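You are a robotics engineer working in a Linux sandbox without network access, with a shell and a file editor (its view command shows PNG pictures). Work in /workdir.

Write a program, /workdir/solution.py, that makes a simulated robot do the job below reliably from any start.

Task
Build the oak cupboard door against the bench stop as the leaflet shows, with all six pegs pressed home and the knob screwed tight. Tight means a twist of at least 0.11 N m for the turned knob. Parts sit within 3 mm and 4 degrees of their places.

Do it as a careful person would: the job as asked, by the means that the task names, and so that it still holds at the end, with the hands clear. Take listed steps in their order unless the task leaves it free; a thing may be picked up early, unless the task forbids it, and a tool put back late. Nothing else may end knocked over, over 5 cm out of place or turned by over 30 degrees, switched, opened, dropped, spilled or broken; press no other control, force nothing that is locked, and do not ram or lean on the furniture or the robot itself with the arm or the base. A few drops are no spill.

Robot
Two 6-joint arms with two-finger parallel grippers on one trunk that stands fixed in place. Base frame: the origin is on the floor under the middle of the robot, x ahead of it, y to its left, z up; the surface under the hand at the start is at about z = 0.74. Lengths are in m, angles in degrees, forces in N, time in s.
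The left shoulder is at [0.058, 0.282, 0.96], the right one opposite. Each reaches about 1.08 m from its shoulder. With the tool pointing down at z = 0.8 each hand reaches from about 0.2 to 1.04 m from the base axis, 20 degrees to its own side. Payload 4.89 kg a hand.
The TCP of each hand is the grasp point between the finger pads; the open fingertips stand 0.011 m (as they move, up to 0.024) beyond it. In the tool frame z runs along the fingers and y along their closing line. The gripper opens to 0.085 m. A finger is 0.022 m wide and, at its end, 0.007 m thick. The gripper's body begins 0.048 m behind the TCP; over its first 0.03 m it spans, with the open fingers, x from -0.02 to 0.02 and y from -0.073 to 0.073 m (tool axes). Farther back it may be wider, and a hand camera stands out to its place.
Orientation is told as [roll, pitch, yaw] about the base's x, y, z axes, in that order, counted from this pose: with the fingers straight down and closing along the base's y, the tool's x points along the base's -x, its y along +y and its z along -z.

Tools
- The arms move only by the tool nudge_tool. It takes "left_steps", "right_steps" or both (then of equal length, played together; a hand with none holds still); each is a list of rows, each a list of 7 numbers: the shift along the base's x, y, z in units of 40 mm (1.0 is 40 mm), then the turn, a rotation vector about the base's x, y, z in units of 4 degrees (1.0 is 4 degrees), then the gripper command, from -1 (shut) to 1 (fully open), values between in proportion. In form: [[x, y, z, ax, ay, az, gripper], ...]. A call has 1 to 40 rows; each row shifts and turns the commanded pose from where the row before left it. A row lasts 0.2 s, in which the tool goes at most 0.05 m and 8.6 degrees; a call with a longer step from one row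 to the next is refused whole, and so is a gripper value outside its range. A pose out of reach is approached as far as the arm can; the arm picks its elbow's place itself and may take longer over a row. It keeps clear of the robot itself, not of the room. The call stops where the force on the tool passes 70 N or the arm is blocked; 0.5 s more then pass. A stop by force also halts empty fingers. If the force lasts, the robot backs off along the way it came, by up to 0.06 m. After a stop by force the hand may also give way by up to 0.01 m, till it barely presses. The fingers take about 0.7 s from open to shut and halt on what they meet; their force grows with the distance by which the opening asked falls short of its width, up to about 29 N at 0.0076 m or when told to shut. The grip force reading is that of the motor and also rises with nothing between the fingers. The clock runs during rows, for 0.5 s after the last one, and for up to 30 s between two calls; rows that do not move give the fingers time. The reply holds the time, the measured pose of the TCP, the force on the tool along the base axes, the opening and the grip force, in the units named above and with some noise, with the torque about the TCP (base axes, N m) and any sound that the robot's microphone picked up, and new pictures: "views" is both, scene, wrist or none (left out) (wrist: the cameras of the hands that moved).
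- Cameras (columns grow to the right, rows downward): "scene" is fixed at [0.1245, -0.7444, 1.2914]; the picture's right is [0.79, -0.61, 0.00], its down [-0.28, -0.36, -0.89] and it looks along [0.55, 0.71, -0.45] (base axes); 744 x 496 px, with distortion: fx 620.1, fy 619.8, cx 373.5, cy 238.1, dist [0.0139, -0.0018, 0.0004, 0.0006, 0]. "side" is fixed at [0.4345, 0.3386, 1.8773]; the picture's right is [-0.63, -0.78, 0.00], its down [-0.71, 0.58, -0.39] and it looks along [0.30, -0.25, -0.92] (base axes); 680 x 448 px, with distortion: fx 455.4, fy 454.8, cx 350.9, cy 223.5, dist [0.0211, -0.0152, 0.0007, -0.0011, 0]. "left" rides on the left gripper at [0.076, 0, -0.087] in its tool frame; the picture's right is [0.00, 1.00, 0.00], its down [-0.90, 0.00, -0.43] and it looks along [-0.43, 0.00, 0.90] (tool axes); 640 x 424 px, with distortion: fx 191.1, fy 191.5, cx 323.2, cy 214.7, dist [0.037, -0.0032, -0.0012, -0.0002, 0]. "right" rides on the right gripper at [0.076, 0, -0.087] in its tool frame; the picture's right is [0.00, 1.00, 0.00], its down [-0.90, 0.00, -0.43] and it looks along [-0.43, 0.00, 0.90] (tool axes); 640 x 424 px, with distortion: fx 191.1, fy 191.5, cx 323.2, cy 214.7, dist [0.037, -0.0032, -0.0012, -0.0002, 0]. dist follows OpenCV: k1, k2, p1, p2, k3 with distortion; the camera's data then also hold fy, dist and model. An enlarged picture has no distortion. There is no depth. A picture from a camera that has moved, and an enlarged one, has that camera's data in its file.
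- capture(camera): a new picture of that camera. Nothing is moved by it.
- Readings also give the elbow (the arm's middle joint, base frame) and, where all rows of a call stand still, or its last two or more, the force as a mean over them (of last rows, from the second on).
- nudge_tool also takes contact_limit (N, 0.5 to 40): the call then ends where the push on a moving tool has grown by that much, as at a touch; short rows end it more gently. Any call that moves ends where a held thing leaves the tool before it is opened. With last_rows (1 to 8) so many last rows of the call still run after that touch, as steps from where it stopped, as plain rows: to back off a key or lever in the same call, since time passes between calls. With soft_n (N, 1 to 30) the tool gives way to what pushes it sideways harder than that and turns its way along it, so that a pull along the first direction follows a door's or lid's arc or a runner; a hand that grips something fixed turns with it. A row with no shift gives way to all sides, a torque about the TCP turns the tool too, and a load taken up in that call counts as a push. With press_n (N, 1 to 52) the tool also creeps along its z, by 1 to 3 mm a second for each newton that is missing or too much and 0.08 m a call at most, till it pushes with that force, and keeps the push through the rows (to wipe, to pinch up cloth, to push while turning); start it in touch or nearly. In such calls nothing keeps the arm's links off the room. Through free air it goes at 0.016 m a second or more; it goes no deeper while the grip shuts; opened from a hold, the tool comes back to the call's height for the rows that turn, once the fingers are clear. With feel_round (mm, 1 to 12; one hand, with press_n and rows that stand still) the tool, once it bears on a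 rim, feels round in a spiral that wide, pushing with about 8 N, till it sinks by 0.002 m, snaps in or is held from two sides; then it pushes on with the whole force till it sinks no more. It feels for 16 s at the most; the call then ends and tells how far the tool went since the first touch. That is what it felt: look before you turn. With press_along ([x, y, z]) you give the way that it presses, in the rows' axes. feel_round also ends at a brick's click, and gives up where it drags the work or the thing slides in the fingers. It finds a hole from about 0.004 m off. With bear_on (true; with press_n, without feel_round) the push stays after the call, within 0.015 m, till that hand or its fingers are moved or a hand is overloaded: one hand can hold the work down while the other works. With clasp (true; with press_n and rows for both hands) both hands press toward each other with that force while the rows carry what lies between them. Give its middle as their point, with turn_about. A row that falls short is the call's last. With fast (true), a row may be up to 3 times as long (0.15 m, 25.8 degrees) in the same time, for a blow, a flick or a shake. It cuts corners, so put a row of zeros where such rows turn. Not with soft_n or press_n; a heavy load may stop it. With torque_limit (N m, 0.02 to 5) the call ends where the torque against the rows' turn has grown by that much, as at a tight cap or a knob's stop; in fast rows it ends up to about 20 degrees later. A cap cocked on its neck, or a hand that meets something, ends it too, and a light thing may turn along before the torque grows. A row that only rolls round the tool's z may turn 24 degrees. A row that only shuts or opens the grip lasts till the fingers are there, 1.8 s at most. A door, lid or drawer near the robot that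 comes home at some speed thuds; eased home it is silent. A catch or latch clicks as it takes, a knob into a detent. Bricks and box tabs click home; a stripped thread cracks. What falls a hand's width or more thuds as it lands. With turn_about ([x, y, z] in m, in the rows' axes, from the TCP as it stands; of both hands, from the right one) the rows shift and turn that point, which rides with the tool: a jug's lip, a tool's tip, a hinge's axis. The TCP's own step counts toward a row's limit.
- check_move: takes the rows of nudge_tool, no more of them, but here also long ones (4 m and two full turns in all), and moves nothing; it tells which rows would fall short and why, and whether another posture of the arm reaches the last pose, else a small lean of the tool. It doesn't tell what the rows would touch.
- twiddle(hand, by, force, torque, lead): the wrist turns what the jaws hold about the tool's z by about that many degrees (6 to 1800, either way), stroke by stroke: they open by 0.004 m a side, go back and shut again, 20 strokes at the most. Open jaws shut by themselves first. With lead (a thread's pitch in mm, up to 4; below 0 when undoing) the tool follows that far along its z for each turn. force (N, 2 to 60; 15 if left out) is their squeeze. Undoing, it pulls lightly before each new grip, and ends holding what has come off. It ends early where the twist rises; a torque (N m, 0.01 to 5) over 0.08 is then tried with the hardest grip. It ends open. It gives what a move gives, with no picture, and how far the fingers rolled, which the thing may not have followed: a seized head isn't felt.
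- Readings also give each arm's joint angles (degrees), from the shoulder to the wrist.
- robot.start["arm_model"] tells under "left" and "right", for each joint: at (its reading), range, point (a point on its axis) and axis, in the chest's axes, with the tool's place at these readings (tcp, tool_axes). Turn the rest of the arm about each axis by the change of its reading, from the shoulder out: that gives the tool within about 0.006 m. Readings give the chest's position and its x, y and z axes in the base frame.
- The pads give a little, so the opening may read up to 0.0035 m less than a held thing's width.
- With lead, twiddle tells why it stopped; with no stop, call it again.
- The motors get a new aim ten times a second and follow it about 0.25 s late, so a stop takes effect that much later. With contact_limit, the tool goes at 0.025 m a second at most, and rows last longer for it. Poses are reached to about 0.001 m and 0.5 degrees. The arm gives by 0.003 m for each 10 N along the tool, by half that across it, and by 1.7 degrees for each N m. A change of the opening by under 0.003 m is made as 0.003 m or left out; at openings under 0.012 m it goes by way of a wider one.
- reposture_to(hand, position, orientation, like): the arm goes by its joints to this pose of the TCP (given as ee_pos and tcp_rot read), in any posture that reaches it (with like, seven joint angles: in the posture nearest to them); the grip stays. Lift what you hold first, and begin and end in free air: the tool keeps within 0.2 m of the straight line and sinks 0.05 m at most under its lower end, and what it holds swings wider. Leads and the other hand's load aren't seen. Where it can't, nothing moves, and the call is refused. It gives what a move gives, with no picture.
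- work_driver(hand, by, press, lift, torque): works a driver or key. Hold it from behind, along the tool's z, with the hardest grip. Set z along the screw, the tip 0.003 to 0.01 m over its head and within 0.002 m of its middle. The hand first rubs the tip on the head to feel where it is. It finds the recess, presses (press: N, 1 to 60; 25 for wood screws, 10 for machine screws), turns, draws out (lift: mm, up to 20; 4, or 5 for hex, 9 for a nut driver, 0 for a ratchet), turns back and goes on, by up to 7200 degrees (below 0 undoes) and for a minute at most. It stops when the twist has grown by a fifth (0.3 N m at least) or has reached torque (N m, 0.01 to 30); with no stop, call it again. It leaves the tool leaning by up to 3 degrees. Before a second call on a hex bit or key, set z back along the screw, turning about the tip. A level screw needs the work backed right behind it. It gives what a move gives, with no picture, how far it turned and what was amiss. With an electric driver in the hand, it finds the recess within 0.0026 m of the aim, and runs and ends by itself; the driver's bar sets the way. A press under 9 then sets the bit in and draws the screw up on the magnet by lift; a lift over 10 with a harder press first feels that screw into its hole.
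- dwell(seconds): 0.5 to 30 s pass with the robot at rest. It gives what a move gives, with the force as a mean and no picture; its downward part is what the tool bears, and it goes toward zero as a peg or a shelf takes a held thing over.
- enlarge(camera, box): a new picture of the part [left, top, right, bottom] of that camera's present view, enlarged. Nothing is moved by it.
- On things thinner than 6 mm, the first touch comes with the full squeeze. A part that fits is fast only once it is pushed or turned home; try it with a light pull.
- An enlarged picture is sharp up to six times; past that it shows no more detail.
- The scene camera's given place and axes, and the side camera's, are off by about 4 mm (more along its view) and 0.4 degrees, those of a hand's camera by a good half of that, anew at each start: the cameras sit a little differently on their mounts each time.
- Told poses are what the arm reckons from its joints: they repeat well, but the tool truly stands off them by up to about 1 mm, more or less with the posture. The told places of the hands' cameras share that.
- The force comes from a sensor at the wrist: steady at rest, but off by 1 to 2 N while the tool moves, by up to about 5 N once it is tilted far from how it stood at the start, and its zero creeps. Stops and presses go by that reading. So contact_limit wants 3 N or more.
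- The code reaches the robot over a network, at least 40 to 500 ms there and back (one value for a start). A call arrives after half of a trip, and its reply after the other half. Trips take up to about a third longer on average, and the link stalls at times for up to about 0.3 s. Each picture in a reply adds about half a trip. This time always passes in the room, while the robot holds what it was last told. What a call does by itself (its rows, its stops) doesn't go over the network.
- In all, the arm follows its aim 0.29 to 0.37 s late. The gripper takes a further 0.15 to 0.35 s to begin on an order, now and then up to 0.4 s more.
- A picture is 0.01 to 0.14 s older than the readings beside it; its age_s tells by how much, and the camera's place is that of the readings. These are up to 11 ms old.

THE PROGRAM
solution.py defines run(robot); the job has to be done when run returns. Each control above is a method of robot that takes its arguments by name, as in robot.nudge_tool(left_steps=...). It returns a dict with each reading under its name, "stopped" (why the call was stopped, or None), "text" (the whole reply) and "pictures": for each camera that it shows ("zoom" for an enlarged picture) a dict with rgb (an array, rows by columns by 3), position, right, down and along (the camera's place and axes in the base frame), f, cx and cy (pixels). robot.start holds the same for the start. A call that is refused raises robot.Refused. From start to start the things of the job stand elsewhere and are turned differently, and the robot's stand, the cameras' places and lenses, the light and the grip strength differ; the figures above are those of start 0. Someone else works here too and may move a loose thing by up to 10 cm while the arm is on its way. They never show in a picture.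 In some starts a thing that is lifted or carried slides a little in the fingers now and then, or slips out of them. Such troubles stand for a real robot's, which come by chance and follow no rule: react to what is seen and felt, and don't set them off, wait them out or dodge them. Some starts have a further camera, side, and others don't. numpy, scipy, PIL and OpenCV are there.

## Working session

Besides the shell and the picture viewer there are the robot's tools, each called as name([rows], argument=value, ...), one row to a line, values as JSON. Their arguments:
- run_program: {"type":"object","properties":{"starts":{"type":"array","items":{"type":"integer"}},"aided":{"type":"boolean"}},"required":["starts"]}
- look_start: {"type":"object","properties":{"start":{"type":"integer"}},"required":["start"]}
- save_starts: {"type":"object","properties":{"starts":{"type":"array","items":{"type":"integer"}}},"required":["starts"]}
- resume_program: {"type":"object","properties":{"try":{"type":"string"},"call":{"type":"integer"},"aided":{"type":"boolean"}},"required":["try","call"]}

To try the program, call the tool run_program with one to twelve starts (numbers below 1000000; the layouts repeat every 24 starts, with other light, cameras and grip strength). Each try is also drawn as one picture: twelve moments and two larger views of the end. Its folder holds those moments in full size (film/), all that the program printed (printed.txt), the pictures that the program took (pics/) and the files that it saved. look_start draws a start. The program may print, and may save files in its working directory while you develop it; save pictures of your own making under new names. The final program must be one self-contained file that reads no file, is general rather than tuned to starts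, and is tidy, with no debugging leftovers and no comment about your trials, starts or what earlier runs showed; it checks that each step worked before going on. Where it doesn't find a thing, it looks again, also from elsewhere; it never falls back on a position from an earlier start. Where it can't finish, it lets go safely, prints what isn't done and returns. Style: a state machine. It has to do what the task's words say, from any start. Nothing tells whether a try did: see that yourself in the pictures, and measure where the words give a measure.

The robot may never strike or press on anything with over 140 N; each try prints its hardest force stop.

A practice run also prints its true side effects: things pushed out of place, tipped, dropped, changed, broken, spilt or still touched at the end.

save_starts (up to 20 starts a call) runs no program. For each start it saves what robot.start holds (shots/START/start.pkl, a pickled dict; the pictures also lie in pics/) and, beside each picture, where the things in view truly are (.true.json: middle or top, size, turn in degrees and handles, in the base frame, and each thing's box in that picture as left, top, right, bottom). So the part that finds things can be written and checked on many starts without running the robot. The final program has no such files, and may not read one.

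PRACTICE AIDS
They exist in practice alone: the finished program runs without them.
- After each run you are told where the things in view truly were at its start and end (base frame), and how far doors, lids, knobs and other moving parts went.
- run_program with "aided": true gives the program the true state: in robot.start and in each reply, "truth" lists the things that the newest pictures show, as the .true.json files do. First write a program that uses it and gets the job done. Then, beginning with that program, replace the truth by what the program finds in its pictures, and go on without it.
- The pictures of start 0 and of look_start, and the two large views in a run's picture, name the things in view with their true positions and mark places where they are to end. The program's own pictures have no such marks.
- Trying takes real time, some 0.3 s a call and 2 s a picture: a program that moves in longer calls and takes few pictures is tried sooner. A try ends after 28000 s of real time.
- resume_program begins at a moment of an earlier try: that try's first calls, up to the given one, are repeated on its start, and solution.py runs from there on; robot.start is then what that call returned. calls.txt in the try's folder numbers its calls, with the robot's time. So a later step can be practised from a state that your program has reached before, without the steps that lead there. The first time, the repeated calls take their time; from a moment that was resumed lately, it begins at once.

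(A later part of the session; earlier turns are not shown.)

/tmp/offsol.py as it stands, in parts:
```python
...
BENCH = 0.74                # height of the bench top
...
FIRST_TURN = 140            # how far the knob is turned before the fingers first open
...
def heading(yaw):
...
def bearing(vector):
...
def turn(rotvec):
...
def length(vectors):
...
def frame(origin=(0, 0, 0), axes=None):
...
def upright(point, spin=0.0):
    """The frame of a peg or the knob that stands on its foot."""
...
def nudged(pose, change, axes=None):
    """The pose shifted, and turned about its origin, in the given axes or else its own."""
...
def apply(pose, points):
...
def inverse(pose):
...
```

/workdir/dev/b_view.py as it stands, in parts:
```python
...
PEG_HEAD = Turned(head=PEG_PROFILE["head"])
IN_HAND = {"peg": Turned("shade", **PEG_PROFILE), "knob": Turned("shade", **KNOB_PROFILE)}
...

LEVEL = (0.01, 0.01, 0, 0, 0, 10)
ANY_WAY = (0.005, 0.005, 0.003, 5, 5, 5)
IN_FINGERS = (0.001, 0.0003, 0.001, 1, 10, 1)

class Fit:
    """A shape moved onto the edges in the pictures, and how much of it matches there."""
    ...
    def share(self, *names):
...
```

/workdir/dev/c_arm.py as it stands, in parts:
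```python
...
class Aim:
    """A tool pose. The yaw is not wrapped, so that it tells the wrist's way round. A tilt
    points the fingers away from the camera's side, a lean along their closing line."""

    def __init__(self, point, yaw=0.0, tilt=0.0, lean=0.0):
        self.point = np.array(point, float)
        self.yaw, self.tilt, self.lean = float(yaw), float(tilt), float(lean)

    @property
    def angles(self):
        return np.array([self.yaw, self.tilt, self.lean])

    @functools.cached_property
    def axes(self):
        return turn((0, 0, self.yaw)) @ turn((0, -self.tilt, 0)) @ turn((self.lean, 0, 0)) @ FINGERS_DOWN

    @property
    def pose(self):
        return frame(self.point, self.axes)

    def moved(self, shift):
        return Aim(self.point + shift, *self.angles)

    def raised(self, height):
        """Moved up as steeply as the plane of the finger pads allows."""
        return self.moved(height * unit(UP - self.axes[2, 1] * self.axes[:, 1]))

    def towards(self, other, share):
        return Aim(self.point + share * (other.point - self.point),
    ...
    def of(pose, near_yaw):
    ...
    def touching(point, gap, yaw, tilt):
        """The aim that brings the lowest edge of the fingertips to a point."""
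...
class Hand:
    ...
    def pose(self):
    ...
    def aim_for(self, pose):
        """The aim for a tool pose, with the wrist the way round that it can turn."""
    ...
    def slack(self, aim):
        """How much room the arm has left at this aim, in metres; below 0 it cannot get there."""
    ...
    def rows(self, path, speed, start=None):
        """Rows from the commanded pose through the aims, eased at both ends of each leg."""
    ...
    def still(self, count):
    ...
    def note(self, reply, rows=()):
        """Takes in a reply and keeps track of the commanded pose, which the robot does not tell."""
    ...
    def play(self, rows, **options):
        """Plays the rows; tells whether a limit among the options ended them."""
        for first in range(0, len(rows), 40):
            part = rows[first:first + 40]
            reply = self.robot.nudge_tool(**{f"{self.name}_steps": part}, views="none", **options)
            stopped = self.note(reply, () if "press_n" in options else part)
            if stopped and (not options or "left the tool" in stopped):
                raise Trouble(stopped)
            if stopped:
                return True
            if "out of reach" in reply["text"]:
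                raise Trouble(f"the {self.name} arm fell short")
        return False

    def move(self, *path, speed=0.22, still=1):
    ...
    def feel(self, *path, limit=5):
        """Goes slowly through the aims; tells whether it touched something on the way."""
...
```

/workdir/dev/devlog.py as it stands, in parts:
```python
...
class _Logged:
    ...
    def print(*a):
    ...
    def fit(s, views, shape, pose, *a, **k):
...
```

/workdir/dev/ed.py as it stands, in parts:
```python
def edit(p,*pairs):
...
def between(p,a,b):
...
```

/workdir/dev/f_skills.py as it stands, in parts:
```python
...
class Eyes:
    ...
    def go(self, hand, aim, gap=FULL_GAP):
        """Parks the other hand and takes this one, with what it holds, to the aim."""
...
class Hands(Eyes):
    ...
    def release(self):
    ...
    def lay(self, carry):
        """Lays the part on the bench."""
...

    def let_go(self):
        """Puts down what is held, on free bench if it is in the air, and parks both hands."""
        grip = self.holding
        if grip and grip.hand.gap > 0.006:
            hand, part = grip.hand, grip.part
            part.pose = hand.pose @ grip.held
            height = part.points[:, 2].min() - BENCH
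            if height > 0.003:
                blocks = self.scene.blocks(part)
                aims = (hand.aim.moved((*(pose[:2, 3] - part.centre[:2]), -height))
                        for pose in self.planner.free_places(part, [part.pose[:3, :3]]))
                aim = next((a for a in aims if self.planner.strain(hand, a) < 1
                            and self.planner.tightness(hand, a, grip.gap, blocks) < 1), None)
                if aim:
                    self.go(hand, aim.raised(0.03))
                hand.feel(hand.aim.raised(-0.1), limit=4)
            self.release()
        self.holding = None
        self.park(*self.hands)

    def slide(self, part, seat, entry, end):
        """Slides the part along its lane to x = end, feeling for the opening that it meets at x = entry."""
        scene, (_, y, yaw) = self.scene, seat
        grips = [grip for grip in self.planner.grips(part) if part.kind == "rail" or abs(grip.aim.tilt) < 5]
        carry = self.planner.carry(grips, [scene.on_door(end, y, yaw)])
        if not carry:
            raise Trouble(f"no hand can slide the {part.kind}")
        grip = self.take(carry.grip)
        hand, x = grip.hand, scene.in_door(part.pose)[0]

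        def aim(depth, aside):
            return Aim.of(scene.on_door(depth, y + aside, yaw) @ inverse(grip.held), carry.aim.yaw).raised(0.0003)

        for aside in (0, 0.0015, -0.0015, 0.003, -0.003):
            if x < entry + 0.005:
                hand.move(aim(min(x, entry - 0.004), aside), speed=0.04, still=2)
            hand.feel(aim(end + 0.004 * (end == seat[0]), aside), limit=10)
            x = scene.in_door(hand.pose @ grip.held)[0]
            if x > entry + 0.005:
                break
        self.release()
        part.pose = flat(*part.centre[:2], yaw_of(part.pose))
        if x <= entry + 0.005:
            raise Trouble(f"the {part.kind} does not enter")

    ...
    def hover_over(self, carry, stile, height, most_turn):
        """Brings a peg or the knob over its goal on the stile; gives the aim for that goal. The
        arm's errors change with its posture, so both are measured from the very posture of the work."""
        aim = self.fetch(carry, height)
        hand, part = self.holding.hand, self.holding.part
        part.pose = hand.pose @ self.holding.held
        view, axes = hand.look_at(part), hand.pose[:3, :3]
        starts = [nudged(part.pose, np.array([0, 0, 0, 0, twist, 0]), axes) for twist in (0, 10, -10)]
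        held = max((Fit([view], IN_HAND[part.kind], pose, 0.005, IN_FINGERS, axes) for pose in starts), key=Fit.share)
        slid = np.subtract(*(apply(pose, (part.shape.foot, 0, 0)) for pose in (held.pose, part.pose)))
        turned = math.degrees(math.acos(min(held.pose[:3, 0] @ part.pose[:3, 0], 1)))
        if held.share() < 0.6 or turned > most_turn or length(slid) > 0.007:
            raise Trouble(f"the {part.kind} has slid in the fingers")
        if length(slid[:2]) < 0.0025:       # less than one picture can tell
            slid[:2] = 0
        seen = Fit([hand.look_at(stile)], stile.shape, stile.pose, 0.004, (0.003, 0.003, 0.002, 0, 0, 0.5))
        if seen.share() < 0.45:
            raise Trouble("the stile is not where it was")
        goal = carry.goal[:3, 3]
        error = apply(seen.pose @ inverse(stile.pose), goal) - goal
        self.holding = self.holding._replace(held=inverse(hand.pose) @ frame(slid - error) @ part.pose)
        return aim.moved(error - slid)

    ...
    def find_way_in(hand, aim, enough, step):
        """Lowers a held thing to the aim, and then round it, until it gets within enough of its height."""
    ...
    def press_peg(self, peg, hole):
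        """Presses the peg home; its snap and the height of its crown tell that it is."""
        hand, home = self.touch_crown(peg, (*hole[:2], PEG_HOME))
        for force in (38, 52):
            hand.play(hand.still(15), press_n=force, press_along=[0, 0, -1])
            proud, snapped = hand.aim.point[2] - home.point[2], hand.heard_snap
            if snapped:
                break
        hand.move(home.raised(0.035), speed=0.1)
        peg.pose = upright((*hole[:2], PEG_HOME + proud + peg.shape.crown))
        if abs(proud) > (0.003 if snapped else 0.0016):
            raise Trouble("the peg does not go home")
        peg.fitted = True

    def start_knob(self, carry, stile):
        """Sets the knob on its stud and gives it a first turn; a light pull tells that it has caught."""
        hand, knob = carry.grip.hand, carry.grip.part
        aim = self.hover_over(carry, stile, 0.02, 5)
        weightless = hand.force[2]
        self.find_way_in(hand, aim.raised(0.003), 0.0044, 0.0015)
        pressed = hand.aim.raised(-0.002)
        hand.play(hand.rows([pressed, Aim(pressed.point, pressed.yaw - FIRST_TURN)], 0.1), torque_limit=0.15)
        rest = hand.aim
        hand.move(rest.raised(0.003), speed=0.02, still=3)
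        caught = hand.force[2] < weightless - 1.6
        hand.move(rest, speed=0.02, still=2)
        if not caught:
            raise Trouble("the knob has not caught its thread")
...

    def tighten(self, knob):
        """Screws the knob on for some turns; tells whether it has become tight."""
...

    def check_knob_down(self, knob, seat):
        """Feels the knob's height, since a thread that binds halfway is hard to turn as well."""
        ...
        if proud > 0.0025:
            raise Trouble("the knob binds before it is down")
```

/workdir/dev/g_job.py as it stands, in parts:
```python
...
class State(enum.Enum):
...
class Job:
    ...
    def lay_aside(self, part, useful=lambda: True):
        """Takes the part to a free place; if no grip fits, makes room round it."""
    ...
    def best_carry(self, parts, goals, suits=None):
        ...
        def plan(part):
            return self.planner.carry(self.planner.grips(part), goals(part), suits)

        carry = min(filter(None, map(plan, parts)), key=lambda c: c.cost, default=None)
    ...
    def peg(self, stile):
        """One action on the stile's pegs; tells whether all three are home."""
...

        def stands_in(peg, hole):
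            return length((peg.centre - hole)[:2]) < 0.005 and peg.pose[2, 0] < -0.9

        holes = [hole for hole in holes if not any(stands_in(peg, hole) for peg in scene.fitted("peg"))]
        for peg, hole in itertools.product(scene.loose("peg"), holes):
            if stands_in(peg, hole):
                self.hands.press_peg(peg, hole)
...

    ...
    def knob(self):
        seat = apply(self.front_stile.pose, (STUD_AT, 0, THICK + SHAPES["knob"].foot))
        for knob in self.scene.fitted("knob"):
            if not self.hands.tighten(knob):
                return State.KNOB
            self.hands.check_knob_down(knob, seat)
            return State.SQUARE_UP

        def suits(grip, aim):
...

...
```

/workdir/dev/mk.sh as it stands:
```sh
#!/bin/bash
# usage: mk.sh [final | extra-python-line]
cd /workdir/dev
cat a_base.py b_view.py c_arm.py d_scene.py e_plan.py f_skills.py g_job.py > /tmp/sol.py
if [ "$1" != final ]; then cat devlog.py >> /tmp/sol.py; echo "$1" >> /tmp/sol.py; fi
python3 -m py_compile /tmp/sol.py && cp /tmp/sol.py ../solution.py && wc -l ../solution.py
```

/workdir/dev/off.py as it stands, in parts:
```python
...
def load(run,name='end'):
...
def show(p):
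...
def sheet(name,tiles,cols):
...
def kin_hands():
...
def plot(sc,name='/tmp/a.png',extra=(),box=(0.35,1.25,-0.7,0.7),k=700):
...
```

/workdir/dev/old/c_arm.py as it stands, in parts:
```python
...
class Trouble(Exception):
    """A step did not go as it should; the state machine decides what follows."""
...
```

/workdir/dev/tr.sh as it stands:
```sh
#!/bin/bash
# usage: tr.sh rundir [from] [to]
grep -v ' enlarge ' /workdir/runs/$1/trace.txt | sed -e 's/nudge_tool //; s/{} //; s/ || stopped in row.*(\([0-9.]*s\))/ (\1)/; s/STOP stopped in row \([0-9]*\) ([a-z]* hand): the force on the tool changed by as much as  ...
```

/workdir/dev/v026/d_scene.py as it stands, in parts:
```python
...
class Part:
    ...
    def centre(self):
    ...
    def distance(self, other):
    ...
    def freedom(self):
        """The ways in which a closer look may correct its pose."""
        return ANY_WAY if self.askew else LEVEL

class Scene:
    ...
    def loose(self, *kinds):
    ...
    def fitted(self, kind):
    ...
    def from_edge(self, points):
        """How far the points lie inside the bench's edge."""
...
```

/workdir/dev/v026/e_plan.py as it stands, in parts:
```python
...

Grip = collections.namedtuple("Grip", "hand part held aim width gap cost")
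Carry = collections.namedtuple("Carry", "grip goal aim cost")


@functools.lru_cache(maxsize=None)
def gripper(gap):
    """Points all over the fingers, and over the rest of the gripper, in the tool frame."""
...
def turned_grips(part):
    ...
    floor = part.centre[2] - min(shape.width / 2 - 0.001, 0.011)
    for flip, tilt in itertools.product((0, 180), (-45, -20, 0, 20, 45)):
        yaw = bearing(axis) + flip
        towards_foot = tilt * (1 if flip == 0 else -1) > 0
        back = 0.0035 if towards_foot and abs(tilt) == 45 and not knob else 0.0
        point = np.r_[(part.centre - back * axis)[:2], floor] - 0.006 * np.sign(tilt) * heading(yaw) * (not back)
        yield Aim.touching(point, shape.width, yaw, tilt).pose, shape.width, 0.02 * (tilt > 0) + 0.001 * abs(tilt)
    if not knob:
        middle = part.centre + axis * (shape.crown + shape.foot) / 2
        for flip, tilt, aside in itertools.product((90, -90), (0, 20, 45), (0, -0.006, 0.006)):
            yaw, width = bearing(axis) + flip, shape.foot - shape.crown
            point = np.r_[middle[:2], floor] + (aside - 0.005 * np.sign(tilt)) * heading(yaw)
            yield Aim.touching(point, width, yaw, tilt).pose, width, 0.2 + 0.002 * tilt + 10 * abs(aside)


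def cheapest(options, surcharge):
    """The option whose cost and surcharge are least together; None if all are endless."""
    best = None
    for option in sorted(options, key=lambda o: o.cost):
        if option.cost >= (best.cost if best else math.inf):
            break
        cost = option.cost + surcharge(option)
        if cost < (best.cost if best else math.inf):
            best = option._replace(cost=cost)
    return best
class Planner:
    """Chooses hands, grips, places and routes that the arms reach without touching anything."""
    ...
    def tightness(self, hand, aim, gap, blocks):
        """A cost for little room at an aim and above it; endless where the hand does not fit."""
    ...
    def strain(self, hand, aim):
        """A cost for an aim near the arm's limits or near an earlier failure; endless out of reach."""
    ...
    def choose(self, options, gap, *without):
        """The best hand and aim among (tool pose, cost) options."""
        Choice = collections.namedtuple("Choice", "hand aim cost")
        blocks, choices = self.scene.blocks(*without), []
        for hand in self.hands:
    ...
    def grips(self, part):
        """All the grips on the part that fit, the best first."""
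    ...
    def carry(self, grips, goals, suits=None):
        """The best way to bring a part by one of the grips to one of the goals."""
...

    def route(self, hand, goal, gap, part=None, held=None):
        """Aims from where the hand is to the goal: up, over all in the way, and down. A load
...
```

```bash
cd /workdir/dev; W=220 ./tr.sh 027_start8 | grep -n -A22 'start_knob' | head -40
```

```text
543:>> start_knob knob right (820.8 -169.6 20.0 y0.8 p90 r0) aim [0.0,0.0,0.0] gap 0.039 cost 0.21 to (669.5 -13.2 41.0 y0.0 p90 r0) [-1.0,-0.0,-0.0]
544->> reach knob right (820.8 -169.6 20.0 y0.8 p90 r0) aim [0.0,0.0,0.0] gap 0.039 cost 0.11 
545-#409 L n20 d[-174.1,626.0,133.4] g1.00 -> [0.4995,0.5499,0.9487] [0.0,0.0,0.2] F[1.1,0.8,-0.1] gap 0.0851 t=817.1
546-#410 R n16 d[320.9,380.1,-129.6] g-0.09 -> [0.8198,-0.1687,0.8206] [-0.1,-0.2,0.0] F[-0.5,-1.1,0.2] gap 0.0384 t=821.1
547->> fit knob v 411 (820.8 -169.5 20.0 y2.8 p90 r0) d [-0.0,0.1,0.0] h1.00
548-#412 {cl4} R n3 d[0.4,-0.2,-45.1] g-0.09 -> [0.8209,-0.1696,0.775] [-0.1,-0.2,2.0] F[0.3,-0.9,0.5] gap 0.0384 t=823.8
549-#413 R n1 d[0.0,0.0,0.0] g-1.00 -> [0.8209,-0.1697,0.775] [-0.1,-0.2,2.0] F[0.1,-0.9,0.4] gap 0.028 t=825.4
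550-#414 R n15 d[-151.2,156.5,40.8] g-1.00 -> [0.6698,-0.0125,0.8157] [0.1,0.1,-0.7] F[-0.5,-0.8,-0.5] gap 0.028 t=829.2
551->> fit knob v 415 (669.0 -12.3 61.2 y159.7 p88 r1) d [-0.6,0.3,0.5] h0.84 s1.00
552->> fit knob v 415 (669.0 -12.3 61.2 y159.8 p88 r1) d [-0.6,0.4,0.5] h0.84 s1.00
553->> fit knob v 415 (668.9 -12.2 61.1 y158.5 p89 r0) d [-0.7,0.4,0.4] h0.88 s1.00
554->> fit stile v 416 (669.6 49.0 -0.1 y90.0 p-0 r0) d [-0.0,-0.3,-0.1] b1.00 f0.69 h0.00 l1.00 r0.51
555-#417 R n3 d[0.0,-0.5,-8.4] g-1.00 -> [0.6697,-0.0136,0.8075] [0.1,0.1,-0.7] F[0.2,-0.3,0.2] gap 0.028 t=831.0
556-#418 {cl4} R n1 d[0.0,0.1,-9.0] g-1.00 -> [0.6698,-0.0132,0.8021] [0.1,0.1,-0.7] F[0.3,-0.5,1.2] gap 0.028 t=832.2 TOUCH
557-#419 {'torque_limit': 0.15} R n21 d[0.0,0.0,-2.0] g-1.00 -> [0.6684,-0.0136,0.8016] [0.0,-0.2,-140.8] F[-2.6,-2.4,2.8] gap 0.028 t=837.4
558-#420 R n4 d[0.0,0.0,3.0] g-1.00 -> [0.6685,-0.0134,0.8017] [0.0,-0.4,-140.9] F[-2.1,-1.8,-1.6] gap 0.028 t=839.0
559-#421 R n3 d[-0.1,-0.2,-0.1] g-1.00 -> [0.6684,-0.0134,0.8017] [0.0,-0.1,-140.9] F[-2.0,-2.2,-1.7] gap 0.028 t=840.4
560->> !! the knob screwed tight: the knob has not caught its thread
561->> STATE recover real 982
562-#422 R n11 d[-28.4,-176.1,2.9] g-1.00 -> [0.6409,-0.1899,0.8059] [0.1,0.0,-140.8] F[-0.2,1.0,-4.8] gap 0.028 t=843.5
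563-#423 {cl4} R n6 d[0.7,-0.3,-99.1] g-1.00 -> [0.6411,-0.1899,0.8028] [-0.1,-0.1,-140.8] F[-0.6,0.0,-2.6] gap 0.028 t=844.8 TOUCH
564-#424 R n1 d[0.0,0.0,0.0] g-0.09 -> [0.6411,-0.1899,0.803] [0.0,-0.1,-140.8] F[-0.1,-0.1,-0.3] gap 0.0392 t=846.1
565-#425 R n24 d[-140.9,-359.9,147.1] g1.00 -> [0.5001,-0.5485,0.9494] [-0.1,0.5,-0.2] F[0.2,-0.3,0.2] gap 0.0851 t=851.7
--
578:>> start_knob knob right (641.5 -189.2 48.3 y-173.1 p90 r-0) aim [0.0,0.0,0.0] gap 0.039 cost 0.18 to (669.5 -13.2 41.0 y-100.0 p90 r0) [27.0,0.0,0.0]
579->> reach knob right (641.5 -189.2 48.3 y-173.1 p90 r-0) aim [0.0,0.0,0.0] gap 0.039 cost 0.08 
580-#445 R n14 d[141.4,360.8,-101.2] g-0.09 -> [0.641,-0.1889,0.8485] [0.0,0.1,0.0] F[-0.4,-0.3,-0.5] gap 0.0392 t=877.2
581->> fit knob v 446 (641.2 -189.2 48.3 y-170.1 p90 r-0) d [-0.2,-0.0,0.0] h0.88
582-#447 {cl4} R n3 d[-0.0,-0.1,-44.9] g-0.09 -> [0.6408,-0.1889,0.8038] [0.2,-0.3,2.9] F[0.1,-0.2,0.4] gap 0.0392 t=879.9
583-#448 R n1 d[0.0,0.0,0.0] g-1.00 -> [0.6408,-0.189,0.8037] [0.3,-0.3,2.9] F[-0.1,-0.9,0.2] gap 0.028 t=881.3
584-#449 R n10 d[28.1,175.7,12.7] g-1.00 -> [0.6621,-0.0105,0.8164] [0.9,0.8,27.5] F[-23.3,3.3,0.6] gap 0.0277 t=884.1
585->> fit knob v 450 (660.5 -11.0 61.2 y-162.7 p83 r-6) d [-1.6,-0.7,0.2] h0.89 s1.00
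586->> fit knob v 450 (660.5 -11.0 61.2 y-162.3 p83 r-6) d [-1.6,-0.6,0.2] h0.89 s1.00
587->> fit knob v 450 (660.4 -11.0 61.2 y-163.0 p84 r-6) d [-1.7,-0.7,0.2] h0.89 s1.00
588->> !! the knob screwed tight: the knob has slid in the fingers
589->> STATE recover real 1047
590-#451 R n11 d[-28.9,-177.3,-10.8] g-1.00 -> [0.6395,-0.192,0.8054] [1.2,1.2,27.6] F[-3.7,0.1,-3.5] gap 0.0277 t=887.5
591-#452 {cl4} R n7 d[-1.5,1.0,-100.1] g-1.00 -> [0.6397,-0.1926,0.8042] [1.3,1.2,27.6] F[-3.1,-0.6,-2.9] gap 0.0277 t=888.6 TOUCH
592-#453 R n1 d[0.0,0.0,0.0] g-0.09 -> [0.6401,-0.1908,0.8045] [1.0,0.9,27.6] F[0.2,-0.7,-0.4] gap 0.0384 t=890.0
593-#454 R n14 d[-139.7,-357.9,145.7] g1.00 -> [0.5001,-0.5487,0.9497] [-0.5,-0.2,-0.1] F[-0.1,-0.1,-0.8] gap 0.0848 t=893.6
```

```bash
cd /workdir/dev; python3 t1.py
```

```text
(1074.3 277.7 6.6 y117.3 p-0 r0) (982.0 7.0 0.0 y8.7 p30 r0) 0.4228711426258087
[117. -45.   0.] w0.013 slack -0.017 -0.016 room 0.0199 0.0199
[-63.  45.   0.] w0.013 slack -0.017 -0.016 room 0.0108 0.0199
(804.7 424.0 6.6 y120.8 p-0 r0) (887.0 91.0 0.0 y-5.8 p30 r0) 0.41612496972084045
[121. -45.   0.] w0.013 slack 0.140 0.140 room -0.0094 0.0232
[121. -20.   0.] w0.013 slack 0.125 0.125 room -0.0057 0.0232
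[121.   0.   0.] w0.013 slack 0.114 0.114 room -0.0057 0.0231
[121.  20.   0.] w0.013 slack 0.099 0.099 room -0.0068 0.0247
[121.  45.   0.] w0.013 slack 0.054 0.050 room -0.0035 0.0242
[-59. -45.   0.] w0.013 slack 0.054 0.050 room -0.0035 0.0242
[-59. -20.   0.] w0.013 slack 0.124 0.118 room -0.0068 0.0247
[-59.   0.   0.] w0.013 slack 0.174 0.167 room -0.0057 0.0231
[-59.  20.   0.] w0.013 slack 0.183 0.183 room -0.0057 0.0232
[-59.  45.   0.] w0.013 slack 0.168 0.168 room -0.0094 0.0232
[-149.    0.    0.] w0.036 slack 0.013 0.013 room -0.0056 0.0237
[-149.    0.    0.] w0.036 slack 0.013 0.013 room -0.0013 0.0237
[-149.    0.    0.] w0.036 slack 0.013 0.013 room -0.0105 0.0237
[-149.   20.    0.] w0.036 slack 0.007 0.007 room -0.0092 0.0249
[-149.   20.    0.] w0.036 slack 0.007 0.007 room -0.0043 0.0269
[-149.   20.    0.] w0.036 slack 0.007 0.007 room -0.0100 0.0237
[-149.   45.    0.] w0.036 slack -0.016 -0.020 room -0.0048 0.0248
[-149.   45.    0.] w0.036 slack -0.010 -0.015 room -0.0066 0.0236
[31.  0.  0.] w0.036 slack 0.179 0.172 room -0.0056 0.0237
[31.  0.  0.] w0.036 slack 0.184 0.178 room -0.0105 0.0237
[31.  0.  0.] w0.036 slack 0.174 0.167 room -0.0013 0.0237
[31. 20.  0.] w0.036 slack 0.249 0.246 room -0.0052 0.0237
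[31. 20.  0.] w0.036 slack 0.254 0.251 room -0.0089 0.0237
[31. 20.  0.] w0.036 slack 0.244 0.241 room -0.0006 0.0239
[31. 45.  0.] w0.036 slack 0.266 0.259 room -0.0093 0.0235
[31. 45.  0.] w0.036 slack 0.261 0.254 room -0.0093 0.0235
[31. 45.  0.] w0.036 slack 0.270 0.263 room -0.0062 0.0237
```

View /tmp/a.png

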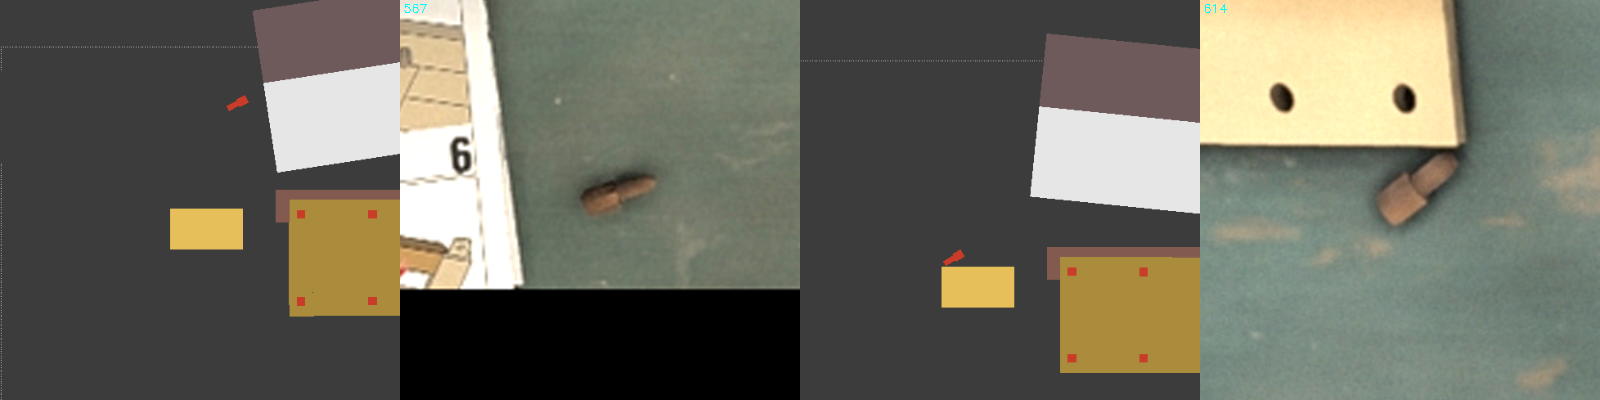

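```bash
cd /workdir/dev; cat > /tmp/e.py <<'EOF'
from ed import *
edit('b_view.py',
'''LEVEL = (0.01, 0.01, 0, 0, 0, 10)
''','''LEVEL = (0.01, 0.01, 0, 0, 0, 10)
STANDING = (0.01, 0.01, 0, 0, 0, 0)
''')
edit('d_scene.py',
'''    @property
    def shown(self):
        """Its shape as a camera sees it: a standing peg has its stem in a hole."""
        return PEG_HEAD if self.kind == "peg" and self.pose[2, 0] < -0.9 else self.shape
''','''    @property
    def standing(self):
        """Whether it is a peg or the knob with its foot down."""
        return isinstance(self.shape, Turned) and self.pose[2, 0] < -0.9

    def stands_at(self, point):
        return self.standing and length((self.centre - point)[:2]) < 0.005

    @property
    def shown(self):
        """Its shape as a camera sees it: a standing peg has its stem in a hole."""
        return PEG_HEAD if self.kind == "peg" and self.standing else self.shape
''',
'return ANY_WAY if self.askew else LEVEL','return ANY_WAY if self.askew else STANDING if self.standing else LEVEL')
edit('c_arm.py',
'stopped = self.note(reply, () if "press_n" in options else part)','stopped = self.note(reply, part)')
edit('e_plan.py',
'''
Grip = collections''','''MAKESHIFT = 2.0             # the cost of a grip that will only do for laying a part aside

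Grip = collections''',
'''Carry = collections.namedtuple("Carry", "grip goal aim cost")
''','''Carry = collections.namedtuple("Carry", "grip goal aim cost")
Choice = collections.namedtuple("Choice", "hand aim cost")
Shove = collections.namedtuple("Shove", "hand aim end cost")
''',
'''        Choice = collections.namedtuple("Choice", "hand aim cost")
''','',
between('e_plan.py','    for flip, tilt in itertools.product((0, 180), (-45, -20, 0, 20, 45)):','def cheapest'),
'''    for flip, tilt in itertools.product((0, 180), (-45, -20, 0, 20, 45)):
        yaw = bearing(axis) + flip
        towards_foot = tilt * (1 if flip == 0 else -1) > 0
        back = 0.0035 if towards_foot and abs(tilt) == 45 and not knob else 0.0
        point = np.r_[(part.centre - back * axis)[:2], floor] - 0.006 * np.sign(tilt) * heading(yaw) * (not back)
        aim = Aim.touching(point, shape.width, yaw, tilt)
        yield aim.pose, shape.width, 0.02 * (tilt > 0) + 0.001 * abs(tilt)
        for roll in (-8, 8, -14, 14):
            rolled = Aim.of(part.pose @ frame(axes=turn((roll, 0, 0))) @ inverse(part.pose) @ aim.pose, yaw)
            rise = (shape.width / 2 + 0.01) * abs(heading(roll)[1])
            yield rolled.raised(rise).pose, shape.width, MAKESHIFT + 0.04 * abs(roll) + 0.001 * abs(tilt)
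        for shift in (0.007, 0.012) if tilt == 0 else ():
            yield aim.moved(-shift * axis).pose, shape.width, MAKESHIFT + 20 * shift
    if not knob:
        middle = part.centre + axis * (shape.crown + shape.foot) / 2
        for flip, tilt, aside in itertools.product((90, -90), (0, 20, 45), (0, -0.007, 0.007)):
            yaw, width = bearing(axis) + flip, shape.foot - shape.crown
            point = np.r_[middle[:2], floor] + (aside - 0.005 * np.sign(tilt)) * heading(yaw)
            if tilt < 45 or not aside:
                yield Aim.touching(point, width, yaw, tilt).pose, width, MAKESHIFT + 0.2 + 0.002 * tilt + 20 * abs(aside)


''',
'''    def route(self, hand''','''    def shove(self, part):
        """A stroke of the shut fingertips that takes the part away from its neighbours."""
        blocks, others, points, options = self.scene.blocks(), self.scene.blocks(part), part.points, []
        start = np.r_[points.mean(0)[:2], points[:, 2].min() + 0.002]
        for way in range(0, 360, 15):
            ahead = heading(way)
            rooms = [min(block.distance(points + far * ahead).min() for block in others)
                     for far in (0, 0.01, 0.02, 0.035)]
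            if min(rooms) < min(rooms[0], 0.003) - 0.001 or self.scene.from_edge(start + 0.1 * ahead) < 0:
                continue
            behind = start - (((start - points) @ ahead).max() + 0.015) * ahead
            for hand, aside, (yaw, tilt) in itertools.product(
                    self.hands, (0, -0.007, 0.007), ((0, 0), (180, 0), (90, 0), (-90, 0), (90, 35), (-90, 35))):
                aim = hand.aim_for(Aim.touching(behind + aside * heading(way + 90), 0.0, way + yaw, tilt).pose)
                end = aim.moved(0.045 * ahead)
                options.append(Shove(hand, aim, end, self.strain(hand, aim) + self.strain(hand, end)
                                     + 20 * max(0.025 - rooms[-1], 0) + 10 * abs(aside) + 0.002 * tilt))
        return cheapest(options, lambda s: self.tightness(s.hand, s.aim, 0.0, blocks) + sum(
            self.tightness(s.hand, s.aim.towards(s.end, share), 0.0, others) / 3 for share in (1 / 3, 2 / 3, 1)))

    def route(self, hand''')
edit('f_skills.py',
'''    def let_go(self):''','''    def shove(self, part, stroke):
        """Pushes a part into the open; where it ends has to be seen anew."""
        self.last_aim = stroke.hand, stroke.aim
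        self.go(stroke.hand, stroke.aim.raised(0.03), 0.0)
        if not stroke.hand.feel(stroke.aim, limit=4):
            stroke.hand.feel(stroke.end, limit=6)
            stroke.hand.move(stroke.hand.aim.towards(stroke.aim, 0.15), speed=0.05)
            part.pose = frame((stroke.end.point - stroke.aim.point) * 0.9) @ part.pose
        raise Trouble(f"the {part.kind} was pushed aside and has to be looked for")

    def let_go(self):''',
'''        starts = [nudged(part.pose, np.array([0, 0, 0, 0, twist, 0]), axes) for twist in (0, 10, -10)]
        held = max((Fit([view], IN_HAND[part.kind], pose, 0.005, IN_FINGERS, axes) for pose in starts), key=Fit.share)
''','''        fits = [Fit([view], IN_HAND[part.kind], nudged(part.pose, np.array([0, 0, 0, 0, twist, 0]), axes),
                    0.005, IN_FINGERS, axes) for twist in (0, 10, -10)]
        held = max(fits, key=lambda fit: fit.share() + 0.08 * (fit is fits[0]))
''',
'''        for force in (38, 52):
            hand.play(hand.still(15), press_n=force, press_along=[0, 0, -1])
''','''        for beyond in (0.009, 0.014, 0.018):    # the arm gives, so this sets the force
            hand.move(home.raised(-beyond), speed=0.012, still=2)
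''',
between('f_skills.py','    def start_knob','    def tighten'),
'''    def start_knob(self, carry, stile):
        """Sets the knob on its stud and gives it a first turn."""
        hand, knob = carry.grip.hand, carry.grip.part
        aim = self.hover_over(carry, stile, 0.02, 5)
        self.find_way_in(hand, aim.raised(0.003), 0.0044, 0.0015)
        pressed = hand.aim.raised(-0.002)
        try:
            hand.play(hand.rows([pressed, Aim(pressed.point, pressed.yaw - FIRST_TURN)], 0.1), torque_limit=0.15)
        finally:                            # once it may be on its thread, it must not be carried off
            self.release()
        knob.pose = upright(knob.centre)

''',
'''            raise Trouble("the knob binds before it is down")
''','''            raise Trouble("the knob binds before it is down")
        knob.fitted = True
''')
edit('g_job.py',
'''        if not carry:
            raise Trouble(f"no hand gets at the {part.kind}")
        self.hands.lay(carry)
''','''        stroke = None if carry else self.planner.shove(part)
        if carry:
            self.hands.lay(carry)
        elif stroke:
            self.hands.shove(part, stroke)
        else:
            raise Trouble(f"no hand gets at the {part.kind}")
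''',
'''            return self.planner.carry(self.planner.grips(part), goals(part), suits)
''','''            firm = [grip for grip in self.planner.grips(part) if grip.cost < MAKESHIFT - 0.1]
            return self.planner.carry(firm, goals(part), suits)
''',
'''
        def stands_in(peg, hole):
            return length((peg.centre - hole)[:2]) < 0.005 and peg.pose[2, 0] < -0.9

        holes = [hole for hole in holes if not any(stands_in(peg, hole) for''','''        holes = [hole for hole in holes if not any(peg.stands_at(hole) for''',
'if stands_in(peg, hole):','if peg.stands_at(hole):',
'''        for knob in self.scene.fitted("knob"):
            if not self.hands.tighten(knob):
                return State.KNOB
            self.hands.check_knob_down(knob, seat)
            return State.SQUARE_UP
''','''        if self.scene.fitted("knob"):
            return State.SQUARE_UP
        for knob in self.scene.loose("knob"):
            if knob.stands_at(seat):
                if self.hands.tighten(knob):
                    self.hands.check_knob_down(knob, seat)
                return State.KNOB
''')
EOF
PYTHONPATH=. python3 /tmp/e.py && cat > t1.py <<'EOF'
from off import *
T=[]
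for run in('027_start4','027_start6'):
    sc,H,d=load(run); P=Planner(sc,kin_hands()); p=sc.loose('peg')[0]; print(show(p.pose))
    t=time.time(); G=P.grips(p); print(len(G),time.time()-t)
    for g in G[:6]: print(g.hand.name,np.round(g.aim.angles),f'w{g.width:.3f} gap {g.gap:.3f} cost {g.cost:.2f} slack {g.hand.slack(g.aim):.3f}', 'low', apply(g.aim.pose,gripper(round(g.gap,3))[0])[:,2].min()-BENCH)
    t=time.time(); c=P.lay_aside(p,G); print('carry',c and (show(c.goal),np.round(c.aim.angles),np.round(c.grip.aim.angles)),time.time()-t)
    t=time.time(); s=P.shove(p); print('shove',s and (s.aim.point,np.round(s.aim.angles),bearing(s.end.point-s.aim.point),s.cost),time.time()-t)
    ex=[apply(a.pose,gripper(0.0)[0]) for a in (s.aim,s.end)] if s else []
    ex=[e[e[:,2]<BENCH+0.02] for e in ex]
    x,y=p.centre[:2]; T.append(plot(sc,None,ex,box=(x-.1,x+.1001,y-.1,y+.1001),k=2000))
sheet('/tmp/a.png',T,2)
EOF
python3 t1.py
```

```text
(1074.3 277.7 6.6 y117.3 p-0 r0)
8 0.03391599655151367
left [-71.  44.  11.] w0.013 gap 0.024 cost 2.61 slack 0.002 low 0.0009137225922182246
left [109. -44. -11.] w0.013 gap 0.024 cost 2.62 slack 0.002 low 0.0009137225922182246
left [-71.  44.  11.] w0.013 gap 0.019 cost 2.71 slack 0.002 low 0.0011177731757606724
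left [109. -44. -11.] w0.013 gap 0.019 cost 2.72 slack 0.002 low 0.0011177731757606724
left [-76.  43.  19.] w0.013 gap 0.024 cost 2.80 slack 0.015 low 0.0006778137012634078
left [104. -43. -19.] w0.013 gap 0.024 cost 2.81 slack 0.015 low 0.0006778137012634078
carry ('(760.0 270.0 6.3 y90.0 p-0 r0)', array([-98.,  44.,  11.]), array([-71.,  44.,  11.])) 0.1619582176208496
shove None 0.31084728240966797
(804.7 424.0 6.6 y120.8 p-0 r0)
0 0.1133272647857666
carry None 3.2901763916015625e-05
shove (array([0.80725844, 0.39975445, 0.76591185]), array([-90.,   0.,   0.]), 90.0, np.float64(0.44360763945364845)) 0.8464734554290771
```

```bash
cd /workdir/dev; sed -i 's/grip.cost < MAKESHIFT - 0.1/grip.cost < MAKESHIFT/' g_job.py; ./mk.sh ""
```

```text
2111 ../solution.py
```

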